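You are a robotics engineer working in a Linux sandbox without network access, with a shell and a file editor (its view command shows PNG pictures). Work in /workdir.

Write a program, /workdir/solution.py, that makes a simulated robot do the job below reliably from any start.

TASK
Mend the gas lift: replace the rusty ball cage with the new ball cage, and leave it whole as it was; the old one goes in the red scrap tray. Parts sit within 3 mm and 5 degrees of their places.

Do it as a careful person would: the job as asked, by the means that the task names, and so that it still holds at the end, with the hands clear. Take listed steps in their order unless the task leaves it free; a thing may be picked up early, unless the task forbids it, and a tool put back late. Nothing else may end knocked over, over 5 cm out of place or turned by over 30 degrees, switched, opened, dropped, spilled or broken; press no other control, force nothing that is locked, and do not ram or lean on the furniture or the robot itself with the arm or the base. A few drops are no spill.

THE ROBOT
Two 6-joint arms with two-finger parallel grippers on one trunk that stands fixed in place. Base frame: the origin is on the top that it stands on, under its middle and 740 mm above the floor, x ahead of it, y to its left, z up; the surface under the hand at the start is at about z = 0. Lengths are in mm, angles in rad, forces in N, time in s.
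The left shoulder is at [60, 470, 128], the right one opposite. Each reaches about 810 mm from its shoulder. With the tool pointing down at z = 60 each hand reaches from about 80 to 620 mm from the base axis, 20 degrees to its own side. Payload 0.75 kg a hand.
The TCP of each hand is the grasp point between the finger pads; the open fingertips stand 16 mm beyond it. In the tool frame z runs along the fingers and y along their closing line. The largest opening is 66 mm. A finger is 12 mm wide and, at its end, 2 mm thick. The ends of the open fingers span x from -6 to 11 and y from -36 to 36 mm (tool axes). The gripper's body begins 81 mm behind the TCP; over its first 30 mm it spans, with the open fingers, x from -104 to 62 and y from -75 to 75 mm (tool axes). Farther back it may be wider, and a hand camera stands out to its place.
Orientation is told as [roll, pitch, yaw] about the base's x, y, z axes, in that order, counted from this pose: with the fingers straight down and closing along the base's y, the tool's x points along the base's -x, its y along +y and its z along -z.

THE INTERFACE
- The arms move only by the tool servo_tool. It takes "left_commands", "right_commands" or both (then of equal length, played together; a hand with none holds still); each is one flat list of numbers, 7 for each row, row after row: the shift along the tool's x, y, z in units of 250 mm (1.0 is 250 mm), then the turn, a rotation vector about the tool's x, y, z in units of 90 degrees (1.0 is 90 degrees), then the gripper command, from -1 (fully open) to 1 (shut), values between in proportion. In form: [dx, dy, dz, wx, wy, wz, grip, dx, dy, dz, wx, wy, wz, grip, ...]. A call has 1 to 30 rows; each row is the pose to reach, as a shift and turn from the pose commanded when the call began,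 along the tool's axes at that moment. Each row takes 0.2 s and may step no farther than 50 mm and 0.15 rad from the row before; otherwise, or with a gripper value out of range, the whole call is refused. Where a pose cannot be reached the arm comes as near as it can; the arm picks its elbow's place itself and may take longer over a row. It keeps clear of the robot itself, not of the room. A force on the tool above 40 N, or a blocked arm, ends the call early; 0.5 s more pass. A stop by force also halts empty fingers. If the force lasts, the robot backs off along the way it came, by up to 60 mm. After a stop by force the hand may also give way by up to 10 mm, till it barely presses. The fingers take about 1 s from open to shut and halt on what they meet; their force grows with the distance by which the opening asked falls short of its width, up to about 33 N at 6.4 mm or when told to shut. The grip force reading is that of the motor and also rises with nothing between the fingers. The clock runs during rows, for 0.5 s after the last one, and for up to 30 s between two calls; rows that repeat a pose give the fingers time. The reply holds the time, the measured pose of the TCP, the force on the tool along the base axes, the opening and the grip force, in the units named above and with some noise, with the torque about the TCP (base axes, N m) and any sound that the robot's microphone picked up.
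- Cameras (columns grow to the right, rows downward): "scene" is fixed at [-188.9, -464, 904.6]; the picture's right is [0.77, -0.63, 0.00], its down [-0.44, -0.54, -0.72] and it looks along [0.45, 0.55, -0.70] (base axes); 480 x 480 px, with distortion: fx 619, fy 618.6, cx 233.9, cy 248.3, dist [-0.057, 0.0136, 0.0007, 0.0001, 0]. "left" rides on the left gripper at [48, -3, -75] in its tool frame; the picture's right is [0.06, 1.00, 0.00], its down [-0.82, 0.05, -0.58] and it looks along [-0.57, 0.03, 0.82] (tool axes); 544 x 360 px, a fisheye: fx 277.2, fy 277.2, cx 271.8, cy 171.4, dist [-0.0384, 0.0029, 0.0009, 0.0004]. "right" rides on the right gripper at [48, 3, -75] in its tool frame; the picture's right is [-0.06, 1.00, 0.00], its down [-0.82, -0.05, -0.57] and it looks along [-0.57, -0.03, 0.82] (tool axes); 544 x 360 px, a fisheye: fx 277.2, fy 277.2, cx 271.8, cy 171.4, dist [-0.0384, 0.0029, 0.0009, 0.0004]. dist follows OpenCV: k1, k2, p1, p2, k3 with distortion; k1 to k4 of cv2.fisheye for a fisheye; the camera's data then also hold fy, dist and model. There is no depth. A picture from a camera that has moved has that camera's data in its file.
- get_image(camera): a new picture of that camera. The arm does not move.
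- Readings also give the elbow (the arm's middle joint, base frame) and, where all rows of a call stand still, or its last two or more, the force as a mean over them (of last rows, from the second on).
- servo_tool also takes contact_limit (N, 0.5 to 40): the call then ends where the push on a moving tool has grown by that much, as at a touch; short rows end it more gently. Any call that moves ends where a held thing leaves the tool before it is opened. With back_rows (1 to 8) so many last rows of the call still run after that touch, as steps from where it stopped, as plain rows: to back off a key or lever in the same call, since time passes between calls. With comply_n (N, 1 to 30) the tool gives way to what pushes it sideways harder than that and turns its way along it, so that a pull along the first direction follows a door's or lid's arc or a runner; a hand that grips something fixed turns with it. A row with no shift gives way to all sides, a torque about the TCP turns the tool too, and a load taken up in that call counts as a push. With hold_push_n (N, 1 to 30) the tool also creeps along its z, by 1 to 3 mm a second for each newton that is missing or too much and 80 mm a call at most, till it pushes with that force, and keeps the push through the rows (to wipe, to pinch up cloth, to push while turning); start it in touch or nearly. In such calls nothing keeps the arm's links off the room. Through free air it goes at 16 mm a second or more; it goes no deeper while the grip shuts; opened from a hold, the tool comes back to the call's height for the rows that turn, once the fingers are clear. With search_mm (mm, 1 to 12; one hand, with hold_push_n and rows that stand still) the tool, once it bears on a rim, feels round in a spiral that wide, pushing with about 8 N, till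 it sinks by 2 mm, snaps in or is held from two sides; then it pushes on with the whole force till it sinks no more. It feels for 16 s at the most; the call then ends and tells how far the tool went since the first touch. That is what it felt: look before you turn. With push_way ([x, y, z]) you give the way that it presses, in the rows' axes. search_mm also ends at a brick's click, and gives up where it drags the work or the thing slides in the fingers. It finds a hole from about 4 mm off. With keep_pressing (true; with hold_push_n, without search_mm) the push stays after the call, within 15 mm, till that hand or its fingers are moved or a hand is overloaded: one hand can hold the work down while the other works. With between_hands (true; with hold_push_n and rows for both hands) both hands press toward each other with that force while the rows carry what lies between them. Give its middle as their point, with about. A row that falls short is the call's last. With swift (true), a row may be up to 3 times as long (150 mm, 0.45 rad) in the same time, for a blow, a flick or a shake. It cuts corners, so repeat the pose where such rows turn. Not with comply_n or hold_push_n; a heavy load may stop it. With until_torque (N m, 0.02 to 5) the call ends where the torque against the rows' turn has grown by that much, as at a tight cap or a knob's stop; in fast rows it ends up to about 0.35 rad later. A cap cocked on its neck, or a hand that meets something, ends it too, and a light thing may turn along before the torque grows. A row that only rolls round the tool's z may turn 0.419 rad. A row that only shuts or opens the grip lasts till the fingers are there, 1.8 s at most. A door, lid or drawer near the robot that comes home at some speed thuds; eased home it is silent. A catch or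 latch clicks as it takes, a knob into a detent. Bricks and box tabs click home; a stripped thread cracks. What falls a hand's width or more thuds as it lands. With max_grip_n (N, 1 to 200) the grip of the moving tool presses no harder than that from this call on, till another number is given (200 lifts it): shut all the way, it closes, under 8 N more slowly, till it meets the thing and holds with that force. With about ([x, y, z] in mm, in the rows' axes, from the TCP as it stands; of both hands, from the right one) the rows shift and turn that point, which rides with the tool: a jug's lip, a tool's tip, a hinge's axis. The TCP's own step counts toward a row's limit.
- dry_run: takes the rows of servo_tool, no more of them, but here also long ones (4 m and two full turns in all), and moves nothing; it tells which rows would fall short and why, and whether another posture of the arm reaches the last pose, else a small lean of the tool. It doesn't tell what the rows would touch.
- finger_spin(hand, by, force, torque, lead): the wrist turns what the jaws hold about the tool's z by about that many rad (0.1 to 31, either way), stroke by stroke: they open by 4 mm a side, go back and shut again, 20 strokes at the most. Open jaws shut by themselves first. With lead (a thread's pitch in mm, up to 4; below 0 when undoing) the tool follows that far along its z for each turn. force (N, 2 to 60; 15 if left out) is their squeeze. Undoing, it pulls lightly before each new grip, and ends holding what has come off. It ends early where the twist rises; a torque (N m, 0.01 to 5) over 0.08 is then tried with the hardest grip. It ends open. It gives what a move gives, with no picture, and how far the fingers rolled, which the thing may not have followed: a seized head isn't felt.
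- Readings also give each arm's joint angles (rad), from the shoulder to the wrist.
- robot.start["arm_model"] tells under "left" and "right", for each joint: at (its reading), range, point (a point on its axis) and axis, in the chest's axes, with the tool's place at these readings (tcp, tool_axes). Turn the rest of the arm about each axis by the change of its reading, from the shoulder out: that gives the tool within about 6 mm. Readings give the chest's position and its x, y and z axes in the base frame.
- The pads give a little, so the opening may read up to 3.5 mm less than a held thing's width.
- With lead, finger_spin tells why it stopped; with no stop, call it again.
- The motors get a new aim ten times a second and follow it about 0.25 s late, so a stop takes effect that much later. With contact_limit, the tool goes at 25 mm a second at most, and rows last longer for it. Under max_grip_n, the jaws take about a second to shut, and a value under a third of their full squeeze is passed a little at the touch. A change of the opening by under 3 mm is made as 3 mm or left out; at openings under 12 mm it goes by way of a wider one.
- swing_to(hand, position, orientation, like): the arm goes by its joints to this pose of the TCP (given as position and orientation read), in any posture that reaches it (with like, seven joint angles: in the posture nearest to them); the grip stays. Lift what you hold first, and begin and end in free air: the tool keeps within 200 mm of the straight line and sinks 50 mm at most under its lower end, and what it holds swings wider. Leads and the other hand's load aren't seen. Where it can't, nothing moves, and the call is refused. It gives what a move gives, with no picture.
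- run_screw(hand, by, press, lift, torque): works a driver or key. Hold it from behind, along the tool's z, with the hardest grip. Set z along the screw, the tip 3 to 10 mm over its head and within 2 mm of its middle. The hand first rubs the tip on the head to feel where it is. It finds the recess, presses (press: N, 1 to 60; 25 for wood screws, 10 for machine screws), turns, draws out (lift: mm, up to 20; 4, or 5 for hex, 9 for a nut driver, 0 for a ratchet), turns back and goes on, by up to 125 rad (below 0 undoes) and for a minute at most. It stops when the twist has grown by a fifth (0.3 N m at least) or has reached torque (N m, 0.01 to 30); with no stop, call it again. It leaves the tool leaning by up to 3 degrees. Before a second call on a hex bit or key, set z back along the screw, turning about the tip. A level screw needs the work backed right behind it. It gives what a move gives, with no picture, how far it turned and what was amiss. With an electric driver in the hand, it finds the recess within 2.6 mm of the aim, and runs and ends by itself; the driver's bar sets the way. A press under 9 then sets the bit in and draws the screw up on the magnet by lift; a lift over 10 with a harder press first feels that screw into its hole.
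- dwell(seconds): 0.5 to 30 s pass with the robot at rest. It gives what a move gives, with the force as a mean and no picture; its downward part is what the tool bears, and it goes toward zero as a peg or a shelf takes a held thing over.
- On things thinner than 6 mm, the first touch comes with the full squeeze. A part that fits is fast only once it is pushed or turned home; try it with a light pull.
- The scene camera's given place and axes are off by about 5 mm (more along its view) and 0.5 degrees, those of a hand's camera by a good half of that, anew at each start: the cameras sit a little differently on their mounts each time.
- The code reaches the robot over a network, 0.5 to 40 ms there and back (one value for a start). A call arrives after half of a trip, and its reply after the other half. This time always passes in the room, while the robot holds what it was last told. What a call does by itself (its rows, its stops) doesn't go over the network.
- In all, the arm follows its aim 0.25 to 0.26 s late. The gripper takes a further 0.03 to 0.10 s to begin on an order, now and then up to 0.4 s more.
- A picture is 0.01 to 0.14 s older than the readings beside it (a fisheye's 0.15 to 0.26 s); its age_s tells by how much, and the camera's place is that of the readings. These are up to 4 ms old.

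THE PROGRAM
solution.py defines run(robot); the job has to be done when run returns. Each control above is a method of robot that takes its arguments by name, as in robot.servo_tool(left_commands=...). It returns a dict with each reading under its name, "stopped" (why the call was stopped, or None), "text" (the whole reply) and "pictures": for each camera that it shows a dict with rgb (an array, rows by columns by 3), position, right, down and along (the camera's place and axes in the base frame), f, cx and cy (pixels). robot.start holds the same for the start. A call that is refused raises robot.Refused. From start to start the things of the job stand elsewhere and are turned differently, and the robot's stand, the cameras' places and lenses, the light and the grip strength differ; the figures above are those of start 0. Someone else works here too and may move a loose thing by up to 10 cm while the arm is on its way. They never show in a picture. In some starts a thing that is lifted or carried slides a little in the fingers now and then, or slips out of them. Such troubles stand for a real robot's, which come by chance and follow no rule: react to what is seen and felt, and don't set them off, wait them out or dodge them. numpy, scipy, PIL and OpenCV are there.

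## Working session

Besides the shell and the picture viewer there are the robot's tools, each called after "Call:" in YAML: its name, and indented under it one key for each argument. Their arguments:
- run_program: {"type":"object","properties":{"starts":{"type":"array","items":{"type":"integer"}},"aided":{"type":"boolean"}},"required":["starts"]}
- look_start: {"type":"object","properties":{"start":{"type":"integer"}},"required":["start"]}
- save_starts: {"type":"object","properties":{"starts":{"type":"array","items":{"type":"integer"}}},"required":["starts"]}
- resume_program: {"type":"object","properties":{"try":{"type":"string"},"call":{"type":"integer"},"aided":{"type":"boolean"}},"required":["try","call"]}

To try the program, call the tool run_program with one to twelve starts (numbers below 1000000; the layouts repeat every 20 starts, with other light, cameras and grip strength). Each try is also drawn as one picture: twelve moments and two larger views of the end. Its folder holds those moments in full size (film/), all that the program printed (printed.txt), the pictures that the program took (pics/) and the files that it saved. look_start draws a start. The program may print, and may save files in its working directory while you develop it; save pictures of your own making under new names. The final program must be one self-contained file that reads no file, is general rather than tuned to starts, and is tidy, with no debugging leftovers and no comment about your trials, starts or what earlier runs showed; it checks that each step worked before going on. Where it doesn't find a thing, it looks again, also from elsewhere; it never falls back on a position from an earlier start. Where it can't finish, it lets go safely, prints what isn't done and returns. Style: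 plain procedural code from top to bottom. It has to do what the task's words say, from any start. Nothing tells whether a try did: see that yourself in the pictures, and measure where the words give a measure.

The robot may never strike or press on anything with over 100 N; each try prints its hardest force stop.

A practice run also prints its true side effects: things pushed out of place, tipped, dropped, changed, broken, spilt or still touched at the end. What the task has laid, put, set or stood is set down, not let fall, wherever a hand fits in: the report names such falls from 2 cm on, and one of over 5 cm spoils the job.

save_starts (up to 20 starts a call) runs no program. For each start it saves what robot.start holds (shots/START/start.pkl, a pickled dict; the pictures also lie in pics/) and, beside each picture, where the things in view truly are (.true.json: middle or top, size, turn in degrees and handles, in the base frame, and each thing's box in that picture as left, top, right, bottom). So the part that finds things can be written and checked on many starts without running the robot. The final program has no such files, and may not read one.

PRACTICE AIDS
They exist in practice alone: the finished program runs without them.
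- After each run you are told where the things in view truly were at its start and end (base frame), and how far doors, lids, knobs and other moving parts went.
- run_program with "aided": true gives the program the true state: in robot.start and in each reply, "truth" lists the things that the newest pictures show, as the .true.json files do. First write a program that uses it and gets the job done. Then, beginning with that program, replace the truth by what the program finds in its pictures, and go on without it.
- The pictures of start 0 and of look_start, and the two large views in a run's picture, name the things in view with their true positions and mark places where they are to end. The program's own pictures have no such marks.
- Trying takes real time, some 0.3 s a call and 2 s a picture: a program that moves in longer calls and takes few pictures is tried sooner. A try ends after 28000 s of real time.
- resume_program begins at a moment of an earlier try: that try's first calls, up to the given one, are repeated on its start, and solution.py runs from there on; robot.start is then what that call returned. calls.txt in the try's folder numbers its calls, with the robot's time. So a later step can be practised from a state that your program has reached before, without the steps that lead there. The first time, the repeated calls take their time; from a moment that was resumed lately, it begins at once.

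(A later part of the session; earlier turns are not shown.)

```bash
cd /workdir; cat src/e_job.py
```

```text
# ---------------------------------------------------------------- looking about

def make_part(name):
    seat, top, width, profile, hole, hold, colour = PARTS[name]
    column = name == 'column'
    return SimpleNamespace(name=name, seat=seat, top=top, width=width, profile=profile, hole=hole, hold=hold,
                           tint=np.array(colour), radius=profile[0][0], height=profile[-1][1], ring=top - seat < 12,
                           dip=60 if column else 90, point=TIP - [0, 0, 5 * column], place=None)


def lookouts(arm, site, near=None):
    """Pictures from one place after another: first over a given place and round it, then over the whole table."""
    poses = [(around_shoulder(arm, distance, azimuth, 280), dip) for distance, azimuth, dip in LOOKOUTS]
    if near is not None:
        out, side = level(bearing(arm, near)), level(bearing(arm, near) + 90)
        high = at_height(near, max(near[2] + 70, 170))
        beside = [(high - 70 * out + shift * side, 105) for shift in (70, -70)]
        poses = [(near - 10 * out + 70 * UP, 90), (high, 105)] + beside + poses
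    for place, dip in poses:
        R = tool_axes(bearing(arm, place), dip)
        q = reaching(arm, place - R @ TIP, R)
        if q is not None and clearance(arm, site, q, True) > 10 and travel(arm, site, TIP, place, R):
            yield look(arm)


def gaze(pic):
    """The middle and the reach of what a picture shows of the table in front of the fingers."""
    ray = unit(pic.axes @ [0, -.25, 1])
    distance = -pic.eye[2] / ray[2]
    return pic.eye + distance * ray, .75 * distance


def find_lift(arm, site):
    """Calibrates the camera, notes the table's colour, and finds the lift (by its cap and plate) and the leaflet."""
    for distance, azimuth in ((240, 15), (280, 25), (220, 0)):
        must_travel(arm, site, TIP, around_shoulder(arm, distance, azimuth, 240), tool_axes(azimuth))
        pic = look(arm)
        if calibrate_camera(arm, pic):
            break
    else:
        raise Trouble("the hand's camera does not show the fingers clearly")
    site.table = np.median(tint(pic.rgb[20:120, 170:370]), axis=(0, 1)), .07
    cap = site.parts['cap']
    for distance, azimuth, dip in LOOKOUTS:
        if dip == 90 and travel(arm, site, TIP, around_shoulder(arm, distance, azimuth, 300), tool_axes(azimuth)):
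            pic = look(arm)
            for foot in search(pic, cap, at_height(arm.p + 60 * level(azimuth), cap.seat), 160):
                site.centre = at_height(foot, 0)
                site.yaw, site.spread = plate_yaw(pic, site.centre), np.diag(np.r_[MISREADING, 20, 20, .06])
                x, share, spread = fit_lift(arm, pic, site, (36, 8))
                if share > .6:
                    adopt(arm, pic, site, x, spread)
                    site.leaflet = fit_leaflet(pic, site)
                    return
            site.centre = None
    raise Trouble('the gas lift was not found')


def look_at_lift(arm, site):
    """A picture of the lift, from which the arm's true pose is corrected."""
    pic = look(arm)
    for reaches, needed in (((), .5), ((10,), .5), ((24, 8), .43)):
        x, share, spread = fit_lift(arm, pic, site, reaches)
        if share > needed:
            adopt(arm, pic, site, x, spread)
            return pic
    raise Missed('the lift does not look as it should')


def has_colour(rgb, colour):
    """A colour is a tint and how far from it a pixel may be."""
    return np.linalg.norm(tint(rgb) - colour[0], axis=-1) < colour[1]


def share_of(colour, pic, spot, radius):
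    """How much of what shows of a round patch has this colour; all of it if nothing shows."""
    rgb, valid, X = top_view(pic, spot, radius, radius / 16)
    inside = valid & (np.linalg.norm(X - spot, axis=2) < radius)
    return np.mean(has_colour(rgb[inside], colour)) if inside.sum() > 50 else 1.


def shades(pic, site, part, rgb):
    """How bright these colours are against the table, and which are more like the part's than the table's."""
    table = pic.rgb[has_colour(pic.rgb, site.table) & (pic.mask == 0)]
    alike = has_colour(rgb, (part.tint, np.linalg.norm(tint(rgb) - site.table[0], axis=-1)))
    return rgb.sum(-1) / np.median(table.sum(1)), alike


def spot_under(part, foot, axis):
    """A standing part's foot, or the place on the table under the middle of a lying one."""
    return foot if axis[2] else at_height(foot + part.height / 2 * axis, 0)


def resembles(pic, site, part, foot, axis):
    """Whether the thing at this place has this part's colour, lies on the bench, and belongs to nothing else."""
    spot, top = spot_under(part, foot, axis), foot + part.height * axis
    face = colours_along(pic, circle(top, axis, .7 * part.radius) if axis[2] or part.ring else segment(foot, top, 48))
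    darkest, palest = SHADES.get(part.name, (0, np.inf))
    others = [other.place for other in site.parts.values()
              if other is not part and other.ring == part.ring and other.place is not None]
    return (np.linalg.norm(np.median(tint(face), axis=0) - part.tint) < .08
            and darkest < np.percentile(shades(pic, site, part, face)[0], 75) < palest
            and share_of(site.table, pic, spot, 70) > .15 and wall_gap(site, at_height(spot, 0)) > part.radius
            and not (part.name == 'fibre washer' and share_of((part.tint, .08), pic, spot, 40) > .3)
            and all(np.linalg.norm((spot - place)[:2]) > 15 for place in others)
            and np.linalg.norm((spot - site.centre)[:2]) > CLAMP[0][0])


def has_pale_rim(pic, site, part, end, axis):
    """Whether this end of the lying column has the pale rim that marks its foot."""
    rim = [end + part.radius * turn(angle * axis) @ UP for angle in (-.6, 0, .6)]
    colours = np.array([colours_along(pic, segment(p - 12 * axis, p + 12 * axis, 48)) for p in rim])
    shade, alike = shades(pic, site, part, colours)
    return (alike & (shade > .85)).any(1).all()


def guesses_lying(pic, site, part, around, reach):
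    """Feet and axes that a part lying on its side might have, from the patches of its colour and size."""
    rgb, valid, X = top_view(pic, at_height(around, part.radius), reach + part.height, 1.)
    shade, alike = shades(pic, site, part, rgb)
    alike = (alike & valid & (shade < SHADES.get(part.name, (0, np.inf))[1])).astype(np.uint8)
    for operation, size in ((cv2.MORPH_CLOSE, .25), (cv2.MORPH_OPEN, .7)):
        brush = cv2.getStructuringElement(cv2.MORPH_ELLIPSE, [int(size * min(part.width, part.height)) | 1] * 2)
        alike = cv2.morphologyEx(alike, operation, brush)
    for blob in cv2.findContours(alike, cv2.RETR_LIST, cv2.CHAIN_APPROX_SIMPLE)[0]:
        (column, row), size, angle = cv2.minAreaRect(blob)
        if .65 < max(size) / max(part.width, part.height) < 1.75 and min(size) > 2:
            for yaw in range(0, 360, 180 if part.name == 'column' else 15):
                axis = level(angle + 90 * (size[1] > size[0]) + yaw)
                yield X[0, 0] + [column, row, 0] - part.height / 2 * axis, axis


def identify(pic, site, part, around, reach):
    """The foot and axis of a part that the picture shows within reach of a place, or None twice."""
    levels = [0] + [PEG_SEAT] * (part.name == 'new cage') if part.ring else [0, -4, 4, -8, 8]
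    standing = [(foot, UP) for z in levels for foot in search(pic, part, at_height(around, z), reach)]
    if part.ring:
        standing += [(foot, UP) for foot in search(pic, part, at_height(site.centre, PLATE_TOP), 60)
                     if np.linalg.norm((foot - site.centre)[:2]) < 68 and np.linalg.norm(foot - around) < reach + 30]
    lying = [] if part.name == 'cap' else guesses_lying(pic, site, part, around, reach)
    best = -np.inf, None, None
    for guess, axis in [*standing, *lying]:
        spread = (6, 1.5, .02) if part.ring else (6, 6, .02) if axis[2] else (8, 4, .08)
        foot, tilted, share = fit_part(pic, part, guess, axis, spread, reach=0 if axis[2] else 10)
        merit = share + .1 * axis[2] - np.linalg.norm(foot - around) / 1500
        if share > (.5 if axis[2] or part.ring else .7) and merit > best[0] and resembles(pic, site, part, foot, axis):
            foot = at_height(foot, guess[2]) if part.ring else foot
            best = merit, foot, axis if axis[2] else level(azimuth_of(tilted))
    return best[1:]


def spot_on_edge(pic, site, part):
    """The foot and axis of the lift's topmost ring if it stands on its edge beside the rod, or None twice."""
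    best, others = (.62, None, None), lift_solids(site, site.centre)[:-1]
    for azimuth in range(0, 360, 20):
        guess = site.centre + 5.5 * level(azimuth) + (part.seat + part.radius) * UP
        foot, axis, share = fit_part(pic, part, guess, level(azimuth), (2, 1, .2), others, 6)
        face = colours_along(pic, circle(foot + part.height / 2 * axis, axis, .8 * part.radius))
        if share > best[0] and np.mean(has_colour(face, (part.tint, .12))) > .5:
            best = share, foot, axis
    return best[1:]


def spot_tray(arm, pic):
    """The middle of the tray's outline where it covers the most red and the least else, and how much of it is red."""
    mask_load(arm, pic)
    middle, reach = gaze(pic)
    rgb, valid, X = top_view(pic, at_height(middle, TRAY_RIM), reach, 3)
    evidence, best = np.where(has_colour(rgb, TRAY_RED), 1., -1.) * valid, (None, 0)
    for yaw in range(0, 180, 10):
        shape = cv2.fillConvexPoly(np.zeros((57, 57)), np.int32(cv2.boxPoints(((28.5, 28.5), TRAY_SIZE / 3, yaw))), 1)
        score = cv2.filter2D(evidence, -1, shape / shape.sum(), borderType=cv2.BORDER_CONSTANT)
        if score.max() > best[1]:
            best = at_height(X[score > score.max() - .02].mean(0), TRAY_FLOOR), score.max()
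    return best


# ---------------------------------------------------------------- handling the parts

def open_for(arm, part):
    set_grip(arm, part.width + 13)


def topple(arm, part, foot, axis):
    """Pushes over a ring that stands on its edge, with the shut fingertips."""
    start = at_height(foot + (part.height + 20) * axis, max(1.3 * part.radius, part.height + 8))
    set_grip(arm, 0)
    slide(arm, TIP, at_height(start, place_of(arm, TIP)[2]))
    slide(arm, TIP, start)
    slide(arm, TIP, start - (22 + part.height) * axis, stride=4)
    rise(arm, 30)
    open_for(arm, part)


def make_room(arm, site, part):
    """Moves taller parts away that stand over or close beside a part, and opens the fingers for that part."""
    for name, distance in IN_THE_WAY.items():
        other = site.parts[name]
        if other.height > part.height and part.place is not None and other.place is not None:
            if np.linalg.norm(part.place - other.place) < distance:
                carry(arm, site, other, park)
    open_for(arm, part)


def find_part(arm, site, part):
    """Finds a loose part, lays it flat if it is a ring on its edge, and leaves the fingers above it.

    Gives its foot and axis, and the tool's axes."""
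    expected = part.place
    make_room(arm, site, part)
    for pic in lookouts(arm, site, None if expected is None else expected + part.height * UP):
        foot, axis = identify(pic, site, part, *gaze(pic))
        for _ in range(6):
            if foot is None:
                break
            seen = part.place = spot_under(part, foot, axis)
            make_room(arm, site, part)
            R = approach(arm, site, part, seen, part.dip if axis[2] else 90)
            if R is None:
                break
            foot, axis = identify(look(arm), site, part, seen, 45)
            if foot is not None and np.linalg.norm(spot_under(part, foot, axis) - seen) < 10:
                part.place = spot_under(part, foot, axis)
                if axis[2] or not part.ring:
                    return foot, axis, R
                topple(arm, part, foot, axis)
        part.place = expected
    if part.name == 'fibre washer' and site.parts['column'].place is not None:
        part.place = site.parts['column'].place
        raise Missed('it is not in sight and may still be inside the column')
    raise Trouble(f'the {part.name} was not found within reach')


def touch_top(arm, part, top, press=6.):
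    """Lowers the nearly shut fingertips onto a part's top, astride its hole. Gives their height and the posture."""
    set_grip(arm, 14)
    descend(arm, TIP, top - 9 * UP, press)
    height, posture = place_of(arm, TIP)[2], arm.q
    ease(arm)
    open_for(arm, part)
    return height, posture


def hover(arm, site, part):
    """Brings the fingers, opened for a part, above the lift. Gives a picture of it."""
    open_for(arm, part)
    above = at_height(site.centre, max(ROD_TOP, part.top) + 14)
    must_travel(arm, site, TIP, above, tool_axes(bearing(arm, above)))
    return look_at_lift(arm, site)


def feel_top(arm, site, part, press=6.):
    """Feels the height of the lift's top, and how far that is above this part's. The first touch is the reference."""
    if part.top < ROD_TOP - 5:
        slide(arm, TIP, at_height(site.centre, part.top + 13), tool_axes(bearing(arm, site.centre)))
    height, posture = touch_top(arm, part, at_height(site.centre, part.top), press)
    if site.touch is None:
        if abs(height - part.top) > 7:
            raise Missed('its top is not felt where it is seen')
        site.touch = posture
        return height, 0.
    return height, height - part.top


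def grasp(arm, part, foot, axis, R, flat=False, leeway=np.inf):
    """Lowers the open fingers round a part and shuts them; round a flat one, till they touch what it lies on.

    The leeway is how far they may sink below the hold without catching the next part."""
    hold = part.hold * UP if axis[2] else part.height / 2 * axis
    if place_of(arm, part.point)[2] > (foot + hold)[2] + 18:
        slide(arm, part.point, foot + hold + 12 * UP, R)
    if part.name == 'column':
        foot = fit_part(look(arm), part, foot, axis, (4, 3, .005), reach=16)[0]
    target = foot - 14 * UP if flat else foot + hold
    for attempt in range(4):
        if attempt:
            rise(arm, 7)
        if descend(arm, part.point, target):
            ease(arm)
            foot = at_height(foot, place_of(arm, TIP)[2] - .3) if flat else foot
        if place_of(arm, part.point)[2] > target[2] - leeway:
            break
    set_grip(arm, 0)
    foot = at_height(place_of(arm, part.point) - hold, foot[2])
    part.foot, part.axis, width = arm.R.T @ (foot - arm.p), arm.R.T @ axis, arm.width
    if not -4.5 < width - part.width < 1 or place_of(arm, part.point)[2] < target[2] - leeway:
        open_for(arm, part)
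        rise(arm, part.height - part.hold + 20)
        raise Missed(f'the fingers did not shut squarely on it ({width:.1f} mm)')
    arm.held, part.place = part, None


def measure_load(arm, pic):
    """Measures how the held part sits in the fingers: it may have tilted, and a tall one may have slid down."""
    part = arm.held
    foot, axis = place_of(arm, part.foot), arm.R @ part.axis
    best = fit_part(pic, part, foot, axis, (1.5, .8, .03), reach=6)
    if best[2] < (.5 if part.ring else .8):
        for slid in np.arange(0, max(part.height - hold_height(part), 1), 6):
            fit = foot - slid * axis, axis
            for reach in (24, 8):
                fit = fit_part(pic, part, *fit[:2], (4, 4, .15), reach=reach)
            best = fit if fit[2] > best[2] + .08 else best
    if best[2] > .5:
        part.foot, part.axis = arm.R.T @ (best[0] - arm.p), arm.R.T @ best[1]


def sits_well(part):
    """Whether the held part has neither tilted nor slid much in the fingers."""
    tilt = np.degrees(np.arccos(min(tool_axes(0, part.dip) @ part.axis @ UP, 1)))
    return tilt < 10 and abs(hold_height(part) - part.hold) < 12


def release(arm):
    part, arm.held = arm.held, None
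    ease(arm)
    open_for(arm, part)


def upright(arm, R):
    """Tool axes near the given ones in which the held part stands upright."""
    return turn(np.cross(R @ arm.held.axis, UP)) @ R


def take_off_on_edge(arm, site, part, foot, axis):
    """Takes a ring that stands on its edge beside the rod by its rim, with its lowest point as its foot."""
    middle, azimuth = foot + part.height / 2 * axis, bearing(arm, foot)
    R = tool_axes(azimuth + (azimuth_of(axis) - azimuth + 90) % 180 - 90)
    slide(arm, TIP, at_height(middle, ROD_TOP + 14), R)
    grasp(arm, part, middle - (part.hold + 3) * UP, UP, R)
    part.foot = arm.R.T @ (at_height(middle, part.seat) - arm.p)
    rise(arm, ROD_TOP + 14 - part.seat)
    site.stack.remove(part)


def take_off(arm, site, part):
    """Takes the topmost part off the lift.

    The washer under the column may cling inside it, and drop out beside the rod or where the column is set down."""
    pic = hover(arm, site, part)
    foot, axis = spot_on_edge(pic, site, part) if part.name == 'fibre washer' else (None, None)
    if foot is not None:
        return take_off_on_edge(arm, site, part, foot, axis)
    height, excess = feel_top(arm, site, part)
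    if excess < -2:
        site.stack.remove(part)
        part.place = site.parts['column'].place if part.place is None else part.place
        slide(arm, TIP, at_height(site.centre, ROD_TOP + 14))
        raise Missed('it is not on the lift')
    foot = at_height(site.centre, height - part.top + part.seat)
    R = tool_axes(bearing(arm, foot), part.dip)
    if part.name == 'column':
        rise(arm, 30)
        slide(arm, part.point, at_height(foot, ROD_TOP + 20), R)
    flat = part.name == 'brass washer'
    grasp(arm, part, foot, UP, R, flat, 1.3 if part.height < 7 and not flat else np.inf)
    slide(arm, part.foot, at_height(place_of(arm, part.foot), ROD_TOP + 14), R)
    site.stack.remove(part)
    if not part.ring:
        measure_load(arm, look(arm))


def bring_out(arm, site):
    """Takes the held part out of an awkward place to the open side of the table, and points the fingers down."""
    above = around_shoulder(arm, 400, 15, 250)
    travel(arm, site, arm.held.point, above, tool_axes(bearing(arm, above)))


def pick_up(arm, site, part):
    """Takes a part from the table or from its peg."""
    foot, axis, R = find_part(arm, site, part)
    if not axis[2]:
        return pick_up_fallen(arm, site, part, foot, axis)
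    on_peg = foot[2] == PEG_SEAT
    if on_peg:
        slide(arm, TIP, foot + (part.height + 13) * UP, R)
        foot = at_height(foot, touch_top(arm, part, foot + part.height * UP)[0] - part.height)
    grasp(arm, part, foot, axis, R, part.ring and not on_peg)
    rise(arm, 35)
    if part.ring and not is_upright(arm):
        bring_out(arm, site)


def pick_up_fallen(arm, site, part, foot, axis):
    """Takes the column by its middle from where it lies, so that it stands upright once the hand is nearly level."""
    half, part.place = part.height / 2, None
    middle = foot + half * axis
    for axis in (axis, -axis):
        swivel = np.clip((azimuth_of(axis) - bearing(arm, middle) + 180) % 360 - 180, -165, 165)
        R = choose_axes(arm, site, middle, [105, 90, 120], 70, [swivel])
        travel(arm, site, part.point, middle + 120 * UP, tool_axes(bearing(arm, middle)))
        if R is not None and travel(arm, site, part.point, middle + 70 * UP, R):
            pic = look(arm)
            foot = fit_part(pic, part, middle - half * axis, axis, (8, 3, .005), reach=30)[0]
            if not has_pale_rim(pic, site, part, foot + part.height * axis, axis):
                break
    else:
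        raise Trouble('the fallen column lies where the hand cannot take it')
    grasp(arm, part, foot, axis, R)
    rise(arm, 60)
    bring_out(arm, site)
    measure_load(arm, look(arm))


def set_down(arm, site, spot, R, colour):
    """Lowers the held part onto a place and lets go, if the place is bare and has this colour. Tells whether it did."""
    part = arm.held
    if R is None or not travel(arm, site, part.foot, spot + 110 * UP, R):
        return False
    pic = look(arm)
    measure_load(arm, pic)
    mask_load(arm, pic)
    if part.dip == 90 and share_of(colour, pic, spot - 5 * level(bearing(arm, spot)), 22) < .9:
        return False
    slide(arm, part.foot, spot + 14 * UP, upright(arm, R) if part.name == 'column' else R, 30)
    if not descend(arm, part.foot, spot - 16 * UP) or place_of(arm, part.foot)[2] > spot[2] + 12:
        rise(arm, 40)
        return False
    part.place = at_height(place_of(arm, part.foot), spot[2])
    release(arm)
    rise(arm, part.height - hold_height(part) + 25)
    return True


def park(arm, site):
    """Sets the held part down on a free place of the table; the tall column beyond the others, with more room."""
    part = arm.held
    distances, first, room = ((420, 480), 10, 85) if part.name == 'column' else ((250, 315, 190), 0, 36)
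    dip = np.degrees(np.arctan2(-part.axis[2], -part.axis[0]))
    for distance in distances:
        for azimuth in [*range(first, 66, 2), *range(first - 2, -16, -2)]:
            spot, things = around_shoulder(arm, distance, azimuth, 0), obstacles(site)
            if (np.linalg.norm(things[:, :2] - spot[:2], axis=1) > things[:, 2] + part.radius + room).all():
                if set_down(arm, site, spot, choose_axes(arm, site, spot + hold_height(part) * UP, [dip]), site.table):
                    return
    raise Trouble(f'there is no free place for the {part.name}')


def scrap(arm, site):
    """Sets the held part down in the scrap tray and looks whether it lies there."""
    part, spot, best = arm.held, None, .15
    for pic in lookouts(arm, site):
        seen, share = spot_tray(arm, pic)
        if share > best:
            spot, best = seen, share
        if share > .4:
            break
    R = None if spot is None else choose_axes(arm, site, spot, TRAY_DIPS)
    if R is not None and travel(arm, site, part.foot, spot + R @ [35, 0, -170], R):
        seen, share = spot_tray(arm, look(arm))
        if share > .25:
            spot, R = seen, choose_axes(arm, site, seen, TRAY_DIPS)
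    if not set_down(arm, site, spot, R, TRAY_RED):
        raise Missed('the scrap tray is not found within reach')
    rise(arm, 40)
    if share_of(TRAY_RED, look(arm), part.place, 26) < .25:
        raise Missed('it lies beside the tray')


def pass_narrow(arm, site, R, top, bottom, height):
    """Feels the held part's way down the lift's axis, trying again a little aside where it meets an edge."""
    part = arm.held
    point = part.foot + height * part.axis
    for attempt in range(6):
        axis = site.centre + height * UP + level(137 * attempt) * np.sqrt(attempt) * (.9 if part.ring else 1.3)
        if attempt or part.name == 'column':
            slide(arm, point, axis + top * UP, R)
        if not descend(arm, point, axis + bottom * UP, 7) or place_of(arm, part.foot)[2] < part.seat + 6.5:
            return True
    return False


def lower_onto_lift(arm, site, R):
    """Lowers the held part to its seat, presses a push fit home, and lets go. A part that jams is lifted again."""
    part = arm.held
    narrows = COLUMN_NARROWS if part.name == 'column' else [(ROD_TOP + 9, part.seat - 7, 0)]
    if not all(pass_narrow(arm, site, R, *narrow) for narrow in narrows):
        return slide(arm, part.foot, at_height(site.centre, ROD_TOP + 22), R)
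    if part.name in PUSH_FITS and not arm.snapped:
        descend(arm, part.foot, at_height(site.centre, part.seat - 3), 22)
    release(arm)


def put_on(arm, site):
    """Puts the held part on the lift and feels whether it sits at its height."""
    part, azimuth = arm.held, bearing(arm, site.centre)
    R, above = tool_axes(azimuth, part.dip), at_height(site.centre, ROD_TOP + 22)
    column = part.name == 'column'
    if sits_well(part):
        must_travel(arm, site, part.foot, above - 110 * column * (level(azimuth) + level(azimuth + 90)), R)
        measure_load(arm, look_at_lift(arm, site))
    if column and sits_well(part):
        slide(arm, part.foot, above + 30 * UP, upright(arm, R))
        measure_load(arm, look(arm))
    try:
        if sits_well(part):
            lower_onto_lift(arm, site, upright(arm, R) if column else R)
    except Slipped:
        open_for(arm, part)
    if arm.held:
        park(arm, site)
        raise Missed('it sits askew in the fingers or jams, and needs a new hold')
    loose = part.name in PUSH_FITS and not arm.snapped
    site.stack.append(part)
    slide(arm, TIP, at_height(place_of(arm, TIP), max(ROD_TOP, part.top) + 14))
    hover(arm, site, part)
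    excess = feel_top(arm, site, part, 44 if loose else 6)[1]
    slide(arm, TIP, at_height(site.centre, max(ROD_TOP, part.top) + 14))
    part.place = None if excess > -2 else site.centre
    if abs(excess) > 1.5:
        raise Missed(f"the lift's top is {excess:.1f} mm off")


def carry(arm, site, part, deliver):
    """Takes a part from the lift or the table and delivers it, beginning anew where a step fails."""
    for _ in range(10):
        try:
            if arm.held is None:
                (take_off if part in site.stack else pick_up)(arm, site, part)
            return deliver(arm, site)
        except Missed as missed:
            print(f'{part.name}: {missed}; trying again')
    raise Trouble(f'the {part.name} could not be moved')


def lower_here(arm, site):
    """Sets the held part down on whatever is below it."""
    part = arm.held
    descend(arm, part.foot, at_height(place_of(arm, part.foot), -16))
    release(arm)
    rise(arm, part.height + 25)


def withdraw(arm, site):
    """Sets down whatever is still held and takes the hand back to where it began."""
    for put_away in (park, lower_here):
        try:
            if arm.held:
                put_away(arm, site)
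            return travel(arm, site, np.zeros(3), *arm.home)
        except (Trouble, Missed, arm.robot.Refused) as trouble:
            print('The hand could not be withdrawn:', trouble)


# ---------------------------------------------------------------- the job

def run(robot):
    arm = make_arm(robot, 'right')
    parts = {name: make_part(name) for name in PARTS}
    site = SimpleNamespace(parts=parts, stack=[parts[name] for name in ['rusty cage'] + COVERING[::-1]],
                           centre=None, offset=arm.offset, touch=None)
    steps = [(name, park) for name in COVERING] + [('rusty cage', scrap)]
    steps += [(name, put_on) for name in ['new cage'] + COVERING[::-1]]
    try:
        find_lift(arm, site)
        while steps:
            name, deliver = steps[0]
            carry(arm, site, parts[name], deliver)
            del steps[0]
        print('Done: the new ball cage is in, the lift is whole, and the rusty cage lies in the scrap tray.')
    except (Trouble, Missed, robot.Refused) as trouble:
        print(f'Stopped: {trouble}.')
        print('Not done:', ', '.join(f"{deliver.__name__.replace('_', ' ')} the {name}" for name, deliver in steps))
    withdraw(arm, site)
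```

```bash
cd /workdir; cat src/b_vision.py src/c_find.py; cat src/dev.py
```

```text
# ---------------------------------------------------------------- shapes

def circle(centre, axis, radius, count=48):
    u = unit(np.cross(axis, [.3, 1., .1]))
    v, angle = np.cross(axis, u), np.arange(count)[:, None] * 2 * np.pi / count
    return centre + radius * (np.cos(angle) * u + np.sin(angle) * v), np.cos(angle) * v - np.sin(angle) * u


def segment(p, q, count=12):
    return p + (q - p) * ((np.arange(count) + .5) / count)[:, None], np.tile(unit(q - p), (count, 1))


def join(lines):
    return tuple(np.concatenate(x) for x in zip(*lines))


def outline(eye, solids):
    """Points and tangents on the rims and flanks of round solids, each given by its foot, axis and profile."""
    lines = []
    for foot, axis, profile in solids:
        out = eye - foot - axis * ((eye - foot) @ axis)
        near = min(profile[0][0] / np.linalg.norm(out), .999)
        long = np.r_[False, np.diff(profile, axis=0)[:, 1] > 15, False]
        for k, (radius, z) in enumerate(profile):
            if not (long[k] and long[k + 1]):
                lines.append(circle(foot + z * axis, axis, radius))
            for side in (1, -1) * int(long[k]):
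                way = near * unit(out) + side * np.sqrt(1 - near ** 2) * np.cross(axis, unit(out))
                lower_radius, lower = profile[k - 1]
                ends = foot + (lower + 2) * axis + lower_radius * way, foot + (z - 2) * axis + radius * way
                lines.append(segment(*ends, int(8 + (z - lower) / 6)))
    return join(lines)


def hidden(X, eye, solids):
    """Which points lie behind one of the solids."""
    behind = np.zeros(len(X), bool)
    for foot, axis, profile in solids:
        start_z, ray_z = (eye - foot) @ axis, (X - eye) @ axis + 1e-9
        start, ray = eye - foot - start_z * axis, X - eye - ray_z[:, None] * axis
        a, b = (ray * ray).sum(1) + 1e-9, ray @ start
        for (lower_radius, lower), (radius, z) in zip(profile, profile[1:]):
            root = np.sqrt(np.maximum(b * b - a * (start @ start - (min(lower_radius, radius) - .15) ** 2), 0))
            ends = np.sort([(lower + .1 - start_z) / ray_z, (z - .1 - start_z) / ray_z], axis=0)
            behind |= np.maximum((-b - root) / a, ends[0]).clip(0) < np.minimum((root - b) / a, ends[1]).clip(None, 1)
    return behind


# ---------------------------------------------------------------- pictures

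def make_picture(data):
    rgb = cv2.GaussianBlur(data['rgb'].astype(np.float32), (0, 0), .6)
    return SimpleNamespace(rgb=rgb, data=data, mask=np.zeros(rgb.shape[:2], np.uint8), eye=np.array(data['position']),
                           axes=np.column_stack([data['right'], data['down'], data['along']]))


def project(pic, X):
    """Pixels of points given in the camera's axes."""
    c, k, off_axis = pic.data, pic.data['dist'], np.hypot(X[..., 0], X[..., 1]) + 1e-9
    angle = np.arctan2(off_axis, X[..., 2])
    if c['model'] == 'fisheye':
        size = angle * np.polyval([k[3], k[2], k[1], k[0], 1], angle ** 2)
    else:
        slope = np.tan(np.minimum(angle, 1.))
        size = slope * np.polyval([k[4], k[1], k[0], 1], slope ** 2)
    return X[..., :2] * (size / off_axis)[..., None] * [c['f'], c['fy']] + [c['cx'], c['cy']]


def pixels(pic, X):
    return project(pic, (X - pic.eye) @ pic.axes)


def sample(image, px):
    return cv2.remap(image, px.astype(np.float32), None, cv2.INTER_LINEAR, borderMode=cv2.BORDER_REPLICATE)


def colours_along(pic, line):
    return sample(pic.rgb, pixels(pic, line[0])[None])[0]


def in_view(pic, px):
    size = np.array(pic.mask.shape[::-1])
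    cell = np.clip(px, 0, size - 1).astype(int)
    return ((px > 2) & (px < size - 3)).all(-1) & (pic.mask[cell[..., 1], cell[..., 0]] == 0)


def look(arm):
    """A picture of the hand's camera, with the fingers masked."""
    pic = make_picture(arm.robot.get_image(camera=arm.hand)['pictures'][arm.hand])
    for side in (-1, 1):
        corners = (FINGER_OUTLINE + [0, arm.width / 2, 0]) * [1, side, 1]
        rim = join([segment(p, q) for p, q in zip(corners, np.roll(corners, -1, 0))])[0]
        cv2.fillPoly(pic.mask, [np.round(project(pic, (rim - arm.eye) @ arm.lens)).astype(np.int32)], 1)
    pic.eye, pic.axes = arm.p + arm.R @ arm.eye, arm.R @ arm.lens
    return pic


def mask_load(arm, pic):
    """Masks the held part too."""
    part = arm.held
    rim = outline(pic.eye, [(place_of(arm, part.foot), arm.R @ part.axis, np.array(part.profile) + [2, 0])])[0]
    cv2.fillConvexPoly(pic.mask, cv2.convexHull(np.round(pixels(pic, rim)).astype(np.int32)), 1)


def image_lines(pic, X, T):
    """Pixels and normals of edge points given in the camera's axes."""
    px = project(pic, X)
    along = project(pic, X + .05 * T) - px
    return px, along[:, ::-1] * [1, -1] / (np.linalg.norm(along, axis=1)[:, None] + 1e-12)


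def nearest_edges(pic, px, normal, reach):
    """Distance along each normal to the likeliest edge, and that edge's contrast."""
    steps = np.arange(-reach - .5, reach + .6, .5)
    at, along = px[:, None] + normal[:, None] * steps[:, None], (normal[:, ::-1] * [1, -1])[:, None]
    profile = sum(sample(pic.rgb, at + k * along) for k in (-1, 0, 1)) / 3
    slope = np.linalg.norm(profile[:, 2:] - profile[:, :-2], axis=2)
    peak = (slope[:, 1:-1] >= slope[:, :-2]) & (slope[:, 1:-1] > slope[:, 2:])
    best = (peak * np.sqrt(slope[:, 1:-1]) * np.exp(-(steps[2:-2] / reach) ** 2)).argmax(1)
    before, top, after = (slope[np.arange(len(px)), best + k] for k in range(3))
    shift = .25 * np.clip((before - after) / (before - 2 * top + after - 1e-6), -1, 1)
    return steps[best + 2] + shift, top * peak.any(1)


def fit_edges(pic, model, mean, spread, start=None, reaches=(6, 4, 3, 2, 2)):
    """Fits a model, which gives points, tangents and which of them show, to the picture's edges.

    The prior is mean + spread @ unit noise. Gives the values, the share of points on an edge, and the new spread."""
    u = np.zeros(len(mean)) if start is None else np.linalg.solve(spread, start - mean)
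    for reach in reaches:
        x = mean + spread @ u
        X, T, shown = model(x, True)
        px, normal = image_lines(pic, X, T)
        shown = shown & in_view(pic, px)
        if shown.sum() < 12:
            return mean, 0., spread
        px, normal = px[shown], normal[shown]
        distance, contrast = nearest_edges(pic, px, normal, reach)
        J = np.column_stack([((project(pic, model(x + e, False)[0][shown]) - px) * normal).sum(1) * 100
                             for e in spread.T / 100])
        miss = distance
        for width in (1, .6, .35, .25):
            weight = np.clip((contrast - 2) / 8, 0, 1) / (1 + (miss / (width * reach)) ** 2) ** 2
            information = J.T @ (J * weight[:, None]) + np.eye(len(u))
            change = np.linalg.solve(information, J.T @ (weight * distance) - u)
            miss = distance - J @ change
        u = u + change
    share = np.mean((np.abs(miss) < .8) & (contrast > 4))
    return mean + spread @ u, share, spread @ np.linalg.cholesky(np.linalg.inv(information))


def edge_field(rgb, valid):
    """Each pixel's edge direction as a doubled angle, about 1 long on clear edges."""
    rgb = cv2.GaussianBlur(rgb, (0, 0), .8)
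    gx, gy = cv2.Sobel(rgb, -1, 1, 0) / 8, cv2.Sobel(rgb, -1, 0, 1) / 8
    field = np.dstack([(gx * gx - gy * gy).sum(2), 2 * (gx * gy).sum(2)])
    return field * (valid / (np.linalg.norm(field, axis=2) + 12))[..., None].astype(np.float32)


def best_shift(field, px, normal, reach):
    """The shift in the picture that lays these points best on its edges, and how well."""
    steps = np.arange(-reach, reach + 1, 1.5)
    shifts = np.stack(np.meshgrid(steps, steps), -1).reshape(-1, 2)
    found = cv2.remap(field, (px + shifts[:, None]).astype(np.float32), None, cv2.INTER_LINEAR)
    match = found[..., 0] * (normal[:, 0] ** 2 - normal[:, 1] ** 2) + found[..., 1] * 2 * normal[:, 0] * normal[:, 1]
    score = (match * np.abs(match)).mean(1)
    return shifts[score.argmax()], score.max()


def top_view(pic, centre, reach, cell):
    """The level plane through the centre as seen from above: colours, what shows, and each cell's place."""
    steps = np.arange(-reach, reach + cell / 2, cell)
    X = centre + np.stack(np.broadcast_arrays(steps, steps[:, None], 0), -1)
    px = pixels(pic, X)
    return sample(pic.rgb, px), in_view(pic, px), X


def tint(rgb):
    """Colour without brightness."""
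    return (rgb + 3.) / (np.sum(rgb + 3., axis=-1, keepdims=True))


# ---------------------------------------------------------------- finding things

def calibrate_camera(arm, pic):
    """Finds the camera's true mount from the edges of the open fingers."""
    pic.mask[:] = 0
    edges = FINGER_EDGES + [0, arm.width / 2, 0]
    X, T = join([segment(*edge * [1, side, 1], 20) for edge in edges for side in (-1, 1)])

    def model(x, _):
        axes = turn(x[3:]) @ arm.lens
        return (X - x[:3]) @ axes, T @ axes, np.ones(len(X), bool)
    x, share, _ = fit_edges(pic, model, np.r_[arm.eye, 0, 0, 0], np.diag([3, 3, 3, .005, .005, .005]),
                            reaches=(16, 12, 8, 4, 2, 2))
    if share > .7:
        arm.eye, arm.lens = x[:3], turn(x[3:]) @ arm.lens
    return share > .7


def search(pic, part, around, reach):
    """The likeliest places of a part's foot on the level of a given place, best first."""
    cell, score = max(part.radius / 14, np.linalg.norm(around + part.height * UP - pic.eye) / 330), 0.
    for radius, height in part.profile[-2 if part.hole == 0 else -1:] + [(part.hole, part.height)] * (part.hole > 0):
        rgb, valid, X = top_view(pic, around + height * UP, reach + 2 * part.radius, cell)
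        steps = np.arange(-int(radius / cell) - 3, int(radius / cell) + 4)
        distance, angle = np.hypot(steps, steps[:, None]) * cell, 2 * np.arctan2(steps[:, None], steps)
        ring = np.exp(-((distance - radius) / cell) ** 2)
        field = edge_field(rgb, valid)
        score = score + sum(cv2.filter2D(field[..., k], -1, ring * wave(angle) / ring.sum())
                            for k, wave in enumerate((np.cos, np.sin))) * (1 if radius > part.hole else .4)
    steps = np.arange(-int(part.radius / cell), int(part.radius / cell) + 1) * cell
    face = np.abs(np.hypot(steps, steps[:, None]) - .68 * part.radius) < .15 * part.radius
    colour = tint(cv2.filter2D(rgb, -1, face / face.sum()))
    score = score * np.exp(-(np.linalg.norm(colour - part.tint, axis=2) / .16) ** 2)
    peaks = np.argwhere((score == cv2.dilate(score, np.ones((15, 15)))) & (score > .12))
    return [at_height(X[i, j], around[2]) for i, j in sorted(peaks, key=lambda ij: -score[ij[0], ij[1]])[:4]]


def fit_part(pic, part, foot, axis, spread, blockers=(), reach=0):
    """A part's foot and axis from its edges, and the share of them that fit. The spread is (mm, mm high, rad)."""
    across = circle(np.zeros(3), axis, 1, 4)[0][:2]

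    def pose(x):
        tilted = unit(axis + x[3:] @ across)
        return x[:3] - part.hold * tilted, tilted

    def model(x, check):
        foot, axis = pose(x)
        solid, top = [(foot, axis, part.profile)], foot + part.height * axis
        holes = [circle(end, axis, part.hole, 24) for end in (top, foot + part.profile[0][1] * axis) if part.hole]
        X, T = join([outline(pic.eye, solid)] + holes)
        shown = check and ~hidden(X, pic.eye, solid)
        if check and part.hole:
            ray = pic.eye - X[-24:]
            crossing = X[-24:] + ray * ((top - X[-24:]) @ axis / (ray @ axis))[:, None]
            shown[-24:] = np.linalg.norm(crossing - top, axis=1) < part.hole
        return (X - pic.eye) @ pic.axes, T @ pic.axes, check and shown & ~hidden(X, pic.eye, blockers)
    mean, spread = np.r_[foot + part.hold * axis, 0, 0], np.diag(np.array(spread)[[0, 0, 1, 2, 2]])
    start = align(pic, model, mean, spread, mean, reach) if reach else mean
    x, share, _ = fit_edges(pic, model, mean, spread, start, (4, 3, 2, 2))
    return *pose(x), share


def align(pic, model, mean, spread, x, reach, groups=(slice(None),)):
    """A rough fit: each group of a model's points is shifted as a whole to where it matches best."""
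    field = edge_field(pic.rgb, pic.mask == 0)
    X, T, shown = model(x, True)
    px, normal = image_lines(pic, X, T)
    shown, shift, used = shown & in_view(pic, px), np.zeros_like(px), np.zeros(len(px), bool)
    for group in groups:
        points = np.arange(len(px))[group][shown[group]]
        if len(points) > 15:
            shift[points], used[points] = best_shift(field, px[points], normal[points], reach)[0], True
    J = np.column_stack([(project(pic, model(x + e, False)[0][used]) - px[used]).ravel() * 100 for e in spread.T / 100])
    pull = J.T @ shift[used].ravel() / 50 - np.linalg.solve(spread, x - mean)
    return x + spread @ np.linalg.solve(J.T @ J / 50 + np.eye(len(x)), pull)


def plate_edges(centre, yaw):
    corners = centre + PLATE @ turn(yaw * UP).T
    return join([segment(.92 * p + .08 * q, .08 * p + .92 * q, 20) for p, q in zip(corners, np.roll(corners, -1, 0))])


def lift_solids(site, centre):
    """The solids of the lift as it stands now, leaving out those that the column covers."""
    covered = site.parts['column'] in site.stack
    return [(centre, UP, profile) for profile in ([ROD] if covered else CORE)] + [
        (centre + part.seat * UP, UP, part.profile) for part in site.stack if not covered or part.top > 230]


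def is_upright(arm):
    return arm.R[2, 2] < -.97


def pin_height(arm, site, mean, variance):
    """Narrows the joints' offsets to those with which the fingertips were at the cap's top when they touched it."""
    p, R, J, _ = forward(arm, site.touch + mean[:6])
    slope = np.r_[J[2] + np.cross(J[3:].T, R @ TIP)[:, 2], 0, 0, 0]
    gain = variance @ slope / (slope @ variance @ slope + .1 ** 2)
    return mean + gain * (site.parts['cap'].top - (p + R @ TIP)[2]), variance - np.outer(gain, slope @ variance)


def fit_lift(arm, pic, site, reaches):
    """Fits the joints' offsets and the lift's place and yaw to the lift's edges."""
    def model(x, check):
        p, R = forward(arm, arm.q + x[:6])[:2]
        eye, axes, centre = p + R @ arm.eye, R @ arm.lens, np.r_[x[6:8], 0]
        solids = lift_solids(site, centre)
        X, T = join([plate_edges(centre, x[8]), outline(eye, solids)])
        load = [(p + R @ arm.held.foot, R @ arm.held.axis, arm.held.profile)] if arm.held else []
        return (X - eye) @ axes, T @ axes, check and ~hidden(X, eye, solids + [(centre, UP, CLAMP)] + load)
    mean = np.r_[site.offset, site.centre[:2], site.yaw]
    variance = site.spread @ site.spread.T + np.diag(np.r_[DRIFT, 0, 0, 0] ** 2)
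    if site.touch is not None and is_upright(arm):
        mean, variance = pin_height(arm, site, mean, variance)
    x, spread = mean, np.linalg.cholesky(variance)
    for reach in reaches:
        x = align(pic, model, mean, spread, x, reach, (slice(80), slice(80, None)))
    return fit_edges(pic, model, mean, spread, x)


def adopt(arm, pic, site, x, spread):
    """Takes over a fit of the lift. The offsets change with the posture, so only those of the upright hand are kept."""
    set_offset(arm, x[:6])
    site.centre = np.r_[x[6:8], 0]
    if is_upright(arm):
        site.offset, site.yaw, site.spread = x[:6], x[8], spread
    pic.eye, pic.axes = arm.p + arm.R @ arm.eye, arm.R @ arm.lens


def plate_yaw(pic, centre):
    field, scores = edge_field(pic.rgb, pic.mask == 0), {}
    for yaw in np.radians(np.arange(-42, 43, 6)):
        X, T = plate_edges(centre, yaw)
        scores[yaw] = best_shift(field, *image_lines(pic, (X - pic.eye) @ pic.axes, T @ pic.axes), 30)[1]
    return max(scores, key=scores.get)


def fit_leaflet(pic, site):
    """The leaflet's near corner and its axes: out of its face, and along its lower edge."""
    def model(x, check):
        corner = at_height(x, 0)
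        X, T = join([segment(corner, corner + turn(x[2] * UP) @ edge, 60) for edge in LEAFLET_EDGES])
        return (X - pic.eye) @ pic.axes, T @ pic.axes, check and ~hidden(X, pic.eye, lift_solids(site, site.centre))
    mean, spread = site.centre + LEAFLET_CORNER, np.diag([30, 30, .1])
    guesses = [mean + yaw * UP for yaw in np.linspace(-.24, .24, 7)]
    starts = [align(pic, model, guess, spread * [1, 1, .01], guess, 48) for guess in guesses]
    x = max([(mean, .5)] + [fit_edges(pic, model, mean, spread, start) for start in starts], key=lambda fit: fit[1])[0]
    along, upward = LEAFLET_EDGES @ turn(x[2] * UP).T
    return at_height(x, 0), np.column_stack([unit(np.cross(upward, along)), unit(along)])


# ---- dev only
import pickle, time, traceback, copy, functools
np.set_printoptions(precision=1, suppress=True, linewidth=200, floatmode='fixed')
D = SimpleNamespace(n=0, calls=0, arm=None, site=None, log=open('log.txt', 'w'), depth=0, t0=time.time())
def LOG(*a):
    print(f"[{D.calls:4d} {D.arm.reply['clock'] if D.arm else 0:6.1f}]" + ' ' * D.depth, *a, file=D.log, flush=True)
class Counted:
    def __init__(self, robot): self.robot = robot; self.start = robot.start; self.Refused = robot.Refused
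    def __getattr__(self, name):
        def call(**k):
            r = getattr(self.robot, name)(**k); D.calls += 1
            if r.get('stopped'): LOG('STOPPED', r['stopped'])
            extra = [l for l in r['text'].split('\n') if any(w in l for w in ('sound', 'hear', 'approached', 'click', 'thud'))]
            if extra: LOG('TEXT', extra)
            if 'truth' in r and name == 'get_image': D.truth = r['truth']
            return r
        return call
def state():
    a = {k: v for k, v in vars(D.arm).items() if k not in ('robot',)}
    a['reply'] = {k: v for k, v in a['reply'].items() if k not in ('pictures', 'truth')}
    return a, D.site
def wrap(name, before=None, after=None):
    f = globals()[name]
    @functools.wraps(f)
    def g(*a, **k):
        if before: before(*a, **k)
        r = f(*a, **k)
        if after: after(r, *a, **k)
        return r
    globals()[name] = g
def truth_of(words):
    return [(t['name'], t.get('centre'), t.get('tilt')) for t in getattr(D, 'truth', []) if any(w in t['name'] for w in words) and 'arm' not in t['name']]
def after_look(pic, arm):
    D.n += 1; pickle.dump((pic.data, state(), getattr(D, 'truth', None)), open(f'p{D.n:03d}.pkl', 'wb')); LOG(f'look p{D.n:03d} tip', place_of(arm, TIP), 'w', arm.width, [(n[:5], c, t) for n, c, t in truth_of([arm.held.name.split()[0]])] if arm.held else '')
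def before_carry(arm, site, part, deliver):
    D.site = site; pickle.dump((state(), D.n), open(f's_{D.calls}.pkl', 'wb')); LOG('=====', part.name, deliver.__name__, f'real {time.time() - D.t0:.0f}')
def set_site(arm, site): D.arm, D.site = arm, site
wrap('look', after=after_look)
wrap('find_lift', before=set_site)
wrap('carry', before=before_carry)
wrap('calibrate_camera', after=lambda r, arm, pic: LOG('calib', r, arm.eye))
wrap('fit_lift', after=lambda r, arm, *a, **k: LOG(f'fit_lift {r[1]:.2f} moves tip by', (lambda p, R, *_: p + R @ TIP)(*forward(arm, arm.q + r[0][:6])) - place_of(arm, TIP), 'off', np.degrees(r[0][:6]), r[0][6:8]))
wrap('fit_part', after=lambda r, pic, part, foot, *a, **k: (r[2] > .4 and a[0][2] or a[1][0] < 5) and LOG(f'fit_part {part.name} {r[2]:.2f}', r[0], 'd', r[0] - foot, 'tilt', np.degrees(r[1][:2])))
wrap('measure_load', after=lambda r, arm, pic: LOG('load', arm.held.name, arm.held.foot, np.degrees(arm.held.axis[:2])))
wrap('nudge', after=lambda r, arm, point, shift: LOG('  nudge', shift, '->', place_of(arm, point), 'F', arm.force, 'w', arm.width))
wrap('descend', before=lambda arm, point, target, *a: LOG('descend', place_of(arm, point), 'to', target, a, 'F', arm.force), after=lambda r, arm, point, target, *a: LOG('descended', r, 'miss', place_of(arm, point) - target))
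wrap('slide', after=lambda r, arm, point, target, *a, **k: LOG('slide', target, 'miss', place_of(arm, point) - target, 'F', arm.force))
wrap('travel', after=lambda r, arm, site, point, target, R: LOG('travel', r, target, 'miss', place_of(arm, point) - target, np.degrees(turn_of(arm.R @ R.T)), 'sag', arm.sag * 1000))
wrap('set_grip', after=lambda r, arm, w: LOG('grip', w, '->', arm.width, 'tip', place_of(arm, TIP), 'F', arm.force))
wrap('ease', after=lambda r, arm: LOG('ease tip', place_of(arm, TIP), 'F', arm.force))
wrap('share_of', after=lambda r, c, pic, spot, radius: radius < 60 and LOG(f'share_of {r:.2f}', spot))
wrap('spot_tray', after=lambda r, arm, pic: LOG('tray', r[0], f'{r[1]:.2f}'))
wrap('touch_top', after=lambda r, arm, part, top, *a: top[2] < 100 and LOG(f'FELT peg {r[0] - top[2]:.1f} at {r[0]:.1f} tip'))
wrap('feel_top', after=lambda r, arm, site, part, *a: LOG(f'FELT {part.name} {r[1]:.1f} at {r[0]:.1f} tip', place_of(arm, TIP), a))
wrap('identify', after=lambda r, pic, site, part, *a: LOG('identify', part.name, *r))
wrap('has_pale_rim', after=lambda r, pic, site, part, end, axis: LOG('pale rim', r, np.round(100 * np.multiply(*shades(pic, site, part, colours_along(pic, segment(end + 25 * UP - 12 * axis, end + 25 * UP + 12 * axis, 48)))).max())))
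wrap('take_off_on_edge', before=lambda arm, site, part, foot, axis: LOG('TOPPLE on lift', foot, axis))
wrap('fit_leaflet', after=lambda r, pic, site: LOG('leaflet', r[0] - site.centre, r[1][:, 1] * 57))
wrap('topple', before=lambda *a: LOG('TOPPLE'))
wrap('grasp', after=lambda r, arm, part, foot, *a: LOG(f'GRASPED {part.name} w {arm.width} tip-foot', place_of(arm, part.point) - foot))
FL = open('follow.txt', 'w')
def before_follow(arm, path): D.f = (arm.q.copy(), arm.sag.copy(), np.clip(np.diff([arm.q] + path, axis=0) / .0005, -1, 1)[-1], path[-1], len(path), arm.held.name if arm.held else '', getattr(arm, 'play', PLAY).copy())
wrap('follow', before=before_follow, after=lambda r, arm, path: (FL.write(repr((D.calls, r, D.f[4], D.f[5], [x.tolist() for x in (*D.f[:4], arm.q, D.f[6])])) + '\n'), FL.flush()))
DL = open('drive.txt', 'w')
wrap('drive', after=lambda r, arm, aims: (DL.write(repr((D.calls, len(aims), np.round(arm.motor, 5).tolist(), np.round(arm.q, 5).tolist(), np.round(centred(arm, arm.q) - arm.q, 5).tolist(), arm.force.tolist(), list(arm.reply['right_wrist_torque']), np.round(arm.p, 2).tolist(), arm.grip, arm.reply['clock'])) + '\n'), DL.flush()))
_print = print
def print(*a, **k):
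    _print(*a, **k)
    if 'file' not in k: LOG('PRINT', *a)
_run = run
def run(robot):
    robot = Counted(robot)
    if not RESUME and 'fresh' in globals(): return fresh(robot)
    if not RESUME: return _run(robot)
    (a, site), D.n = pickle.load(open(f'/workdir/runs/{RESUME[0]}/s_{RESUME[1]}.pkl', 'rb')); D.calls = RESUME[1]
    vars(site).setdefault('leaflet', (site.centre + [171, 7, 0], np.array([[-.89, 0], [0, 1], [.46, 0]])))
    arm = SimpleNamespace(**a); arm.robot = robot; set_site(arm, site)
    for name, part in site.parts.items():
        vars(part).update({k: v for k, v in vars(make_part(name)).items() if k != 'place'})
    covering = ['cap', 'clip', 'brass washer', 'column', 'fibre washer', 'race']
    steps = [(name, park) for name in covering] + [('rusty cage', scrap)] + [(name, put_on) for name in ['new cage'] + covering[::-1]]
    try:
        if 'experiment' in globals(): return experiment(arm, site)
        for name, deliver in steps[RESUME[2]:RESUME[3]]: carry(arm, site, site.parts[name], deliver)
        if RESUME[3] > 13: withdraw(arm, site)
    except Trouble as t: print('Stopped:', t)
    pickle.dump((state(), D.n), open(f's_{D.calls}.pkl', 'wb'))
```

```bash
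cd /workdir; ls runs | tail -40; for d in runs/062_*; do echo == $d; cat $d/printed.txt; done; cat dev/sm.sh; cat lg.sh
```

```text
051_start161
051_start162
051_start163
051_start164
051_start165
051_start166
051_start167
051_start168
051_start169
051_start170
051_start171
052_start170
053_start165
054_start170
055_start172
055_start173
055_start174
055_start175
055_start176
055_start177
055_start178
055_start179
055_start180
055_start181
055_start182
055_start183
056_start177
057_start177
058_start177
059_start177
060_start177
061_start177
062_start161
062_start168
062_start170
062_start173
062_start174
062_start177
062_start179
062_start2
== runs/062_start161
LIFT [] [[([358.0, -158.0, 196.0], 0)], [([358.0, -158.0, 248.0], 0)]] [1.0 1.0]
== runs/062_start168
LIFT [(228.0, 0)] [[([253.0, -121.0, 193.0], 1)], [([253.0, -121.0, 247.0], 0)]] [1.2 1.0]
LIFT [(228.0, 0)] [[([253.0, -120.0, 192.0], 2)], [([253.0, -121.0, 251.0], 1)]] [0.9 0.8]
LIFT [(228.0, 0)] [[([254.0, -120.0, 192.0], 2)], [([253.0, -121.0, 251.0], 0)]] [0.6 0.8]
== runs/062_start170
LIFT [] [[([287.0, -156.0, 196.0], 1)], [([287.0, -157.0, 253.0], 1)]] [0.8 1.1]
== runs/062_start173
LIFT [(228.0, 0)] [[([286.0, -157.0, 194.0], 0)], [([286.0, -157.0, 249.0], 1)]] [1.2 0.9]
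LIFT [(228.0, 0)] [[([288.0, -156.0, 195.0], 1)], [([288.0, -156.0, 250.0], 0)]] [1.3 1.0]
LIFT [(228.0, 0)] [[([288.0, -157.0, 194.0], 1)], [([287.0, -156.0, 249.0], 1)]] [1.1 1.1]
== runs/062_start174
LIFT [(228.0, 0)] [[([288.0, -157.0, 194.0], 1)], [([287.0, -157.0, 252.0], 1)]] [0.9 1.1]
LIFT [(228.0, 0)] [[([287.0, -158.0, 194.0], 0)], [([288.0, -158.0, 250.0], 1)]] [0.8 1.0]
LIFT [(228.0, 0)] [[([288.0, -157.0, 193.0], 1)], [([289.0, -158.0, 246.0], 0)]] [0.9 1.2]
== runs/062_start177
LIFT [(228.0, 0)] [[([288.0, -87.0, 194.0], 0)], [([286.0, -87.0, 254.0], 3)]] [1.2 0.8]
LIFT [(228.0, 0)] [[([286.0, -87.0, 194.0], 1)], [([285.0, -88.0, 245.0], 1)]] [2.6 2.7]
LIFT [(228.0, 0)] [[([287.0, -86.0, 195.0], 0)], [([286.0, -86.0, 246.0], 0)]] [2.2 0.6]
== runs/062_start179
brass washer: the fingers did not shut squarely on it (7.8 mm); trying again
LIFT [] [[([287.0, -87.0, 195.0], 0)], [([287.0, -89.0, 249.0], 2)]] [1.3 1.8]
== runs/062_start2
LIFT [] [[([288.0, -86.0, 196.0], 1)], [([288.0, -86.0, 249.0], 0)]] [0.9 0.9]
#!/bin/bash
# sm.sh run : one-line-per-step summary of each start's log
for d in /workdir/runs/$1_start*; do echo "## $(basename $d)"; grep -E "=====|FELT|GRASPED|PRINT|STOPPED|TEXT|TOPPLE" $d/log.txt | sed -E 's/^\[ *([0-9]+) +[0-9.]+\] /\1 /; s/ real [0-9]+//; s/ at [0-9.]+ tip.*//; s/GRASPED [a-z ]+ w ([0-9.]+) tip-foot \[ *([-0-9.]+) +([-0-9.]+) +([-0-9.]+)\]/G \1@\4/; s/FELT [a-z ]+ /F /; s/TEXT //; s/PRINT //; s/heard: //; s/; trying again//' | awk '/=====/{printf "\n%s", $0; next} {$1=""; printf " |%s", $0} END{print ""}' | sed 's/===== //' | cut -c1-${2:-260}; done
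#!/bin/bash
# lg.sh run from to : log between calls, compact
awk -v a=${2:-0} -v b=${3:-99999} '{c=substr($0,2,4)+0; if(c>=a&&c<=b) print}' /workdir/runs/$1/log.txt | sed 's/  */ /g; s/\[ /[/g; s/ sag .*//' | cut -c1-160
```

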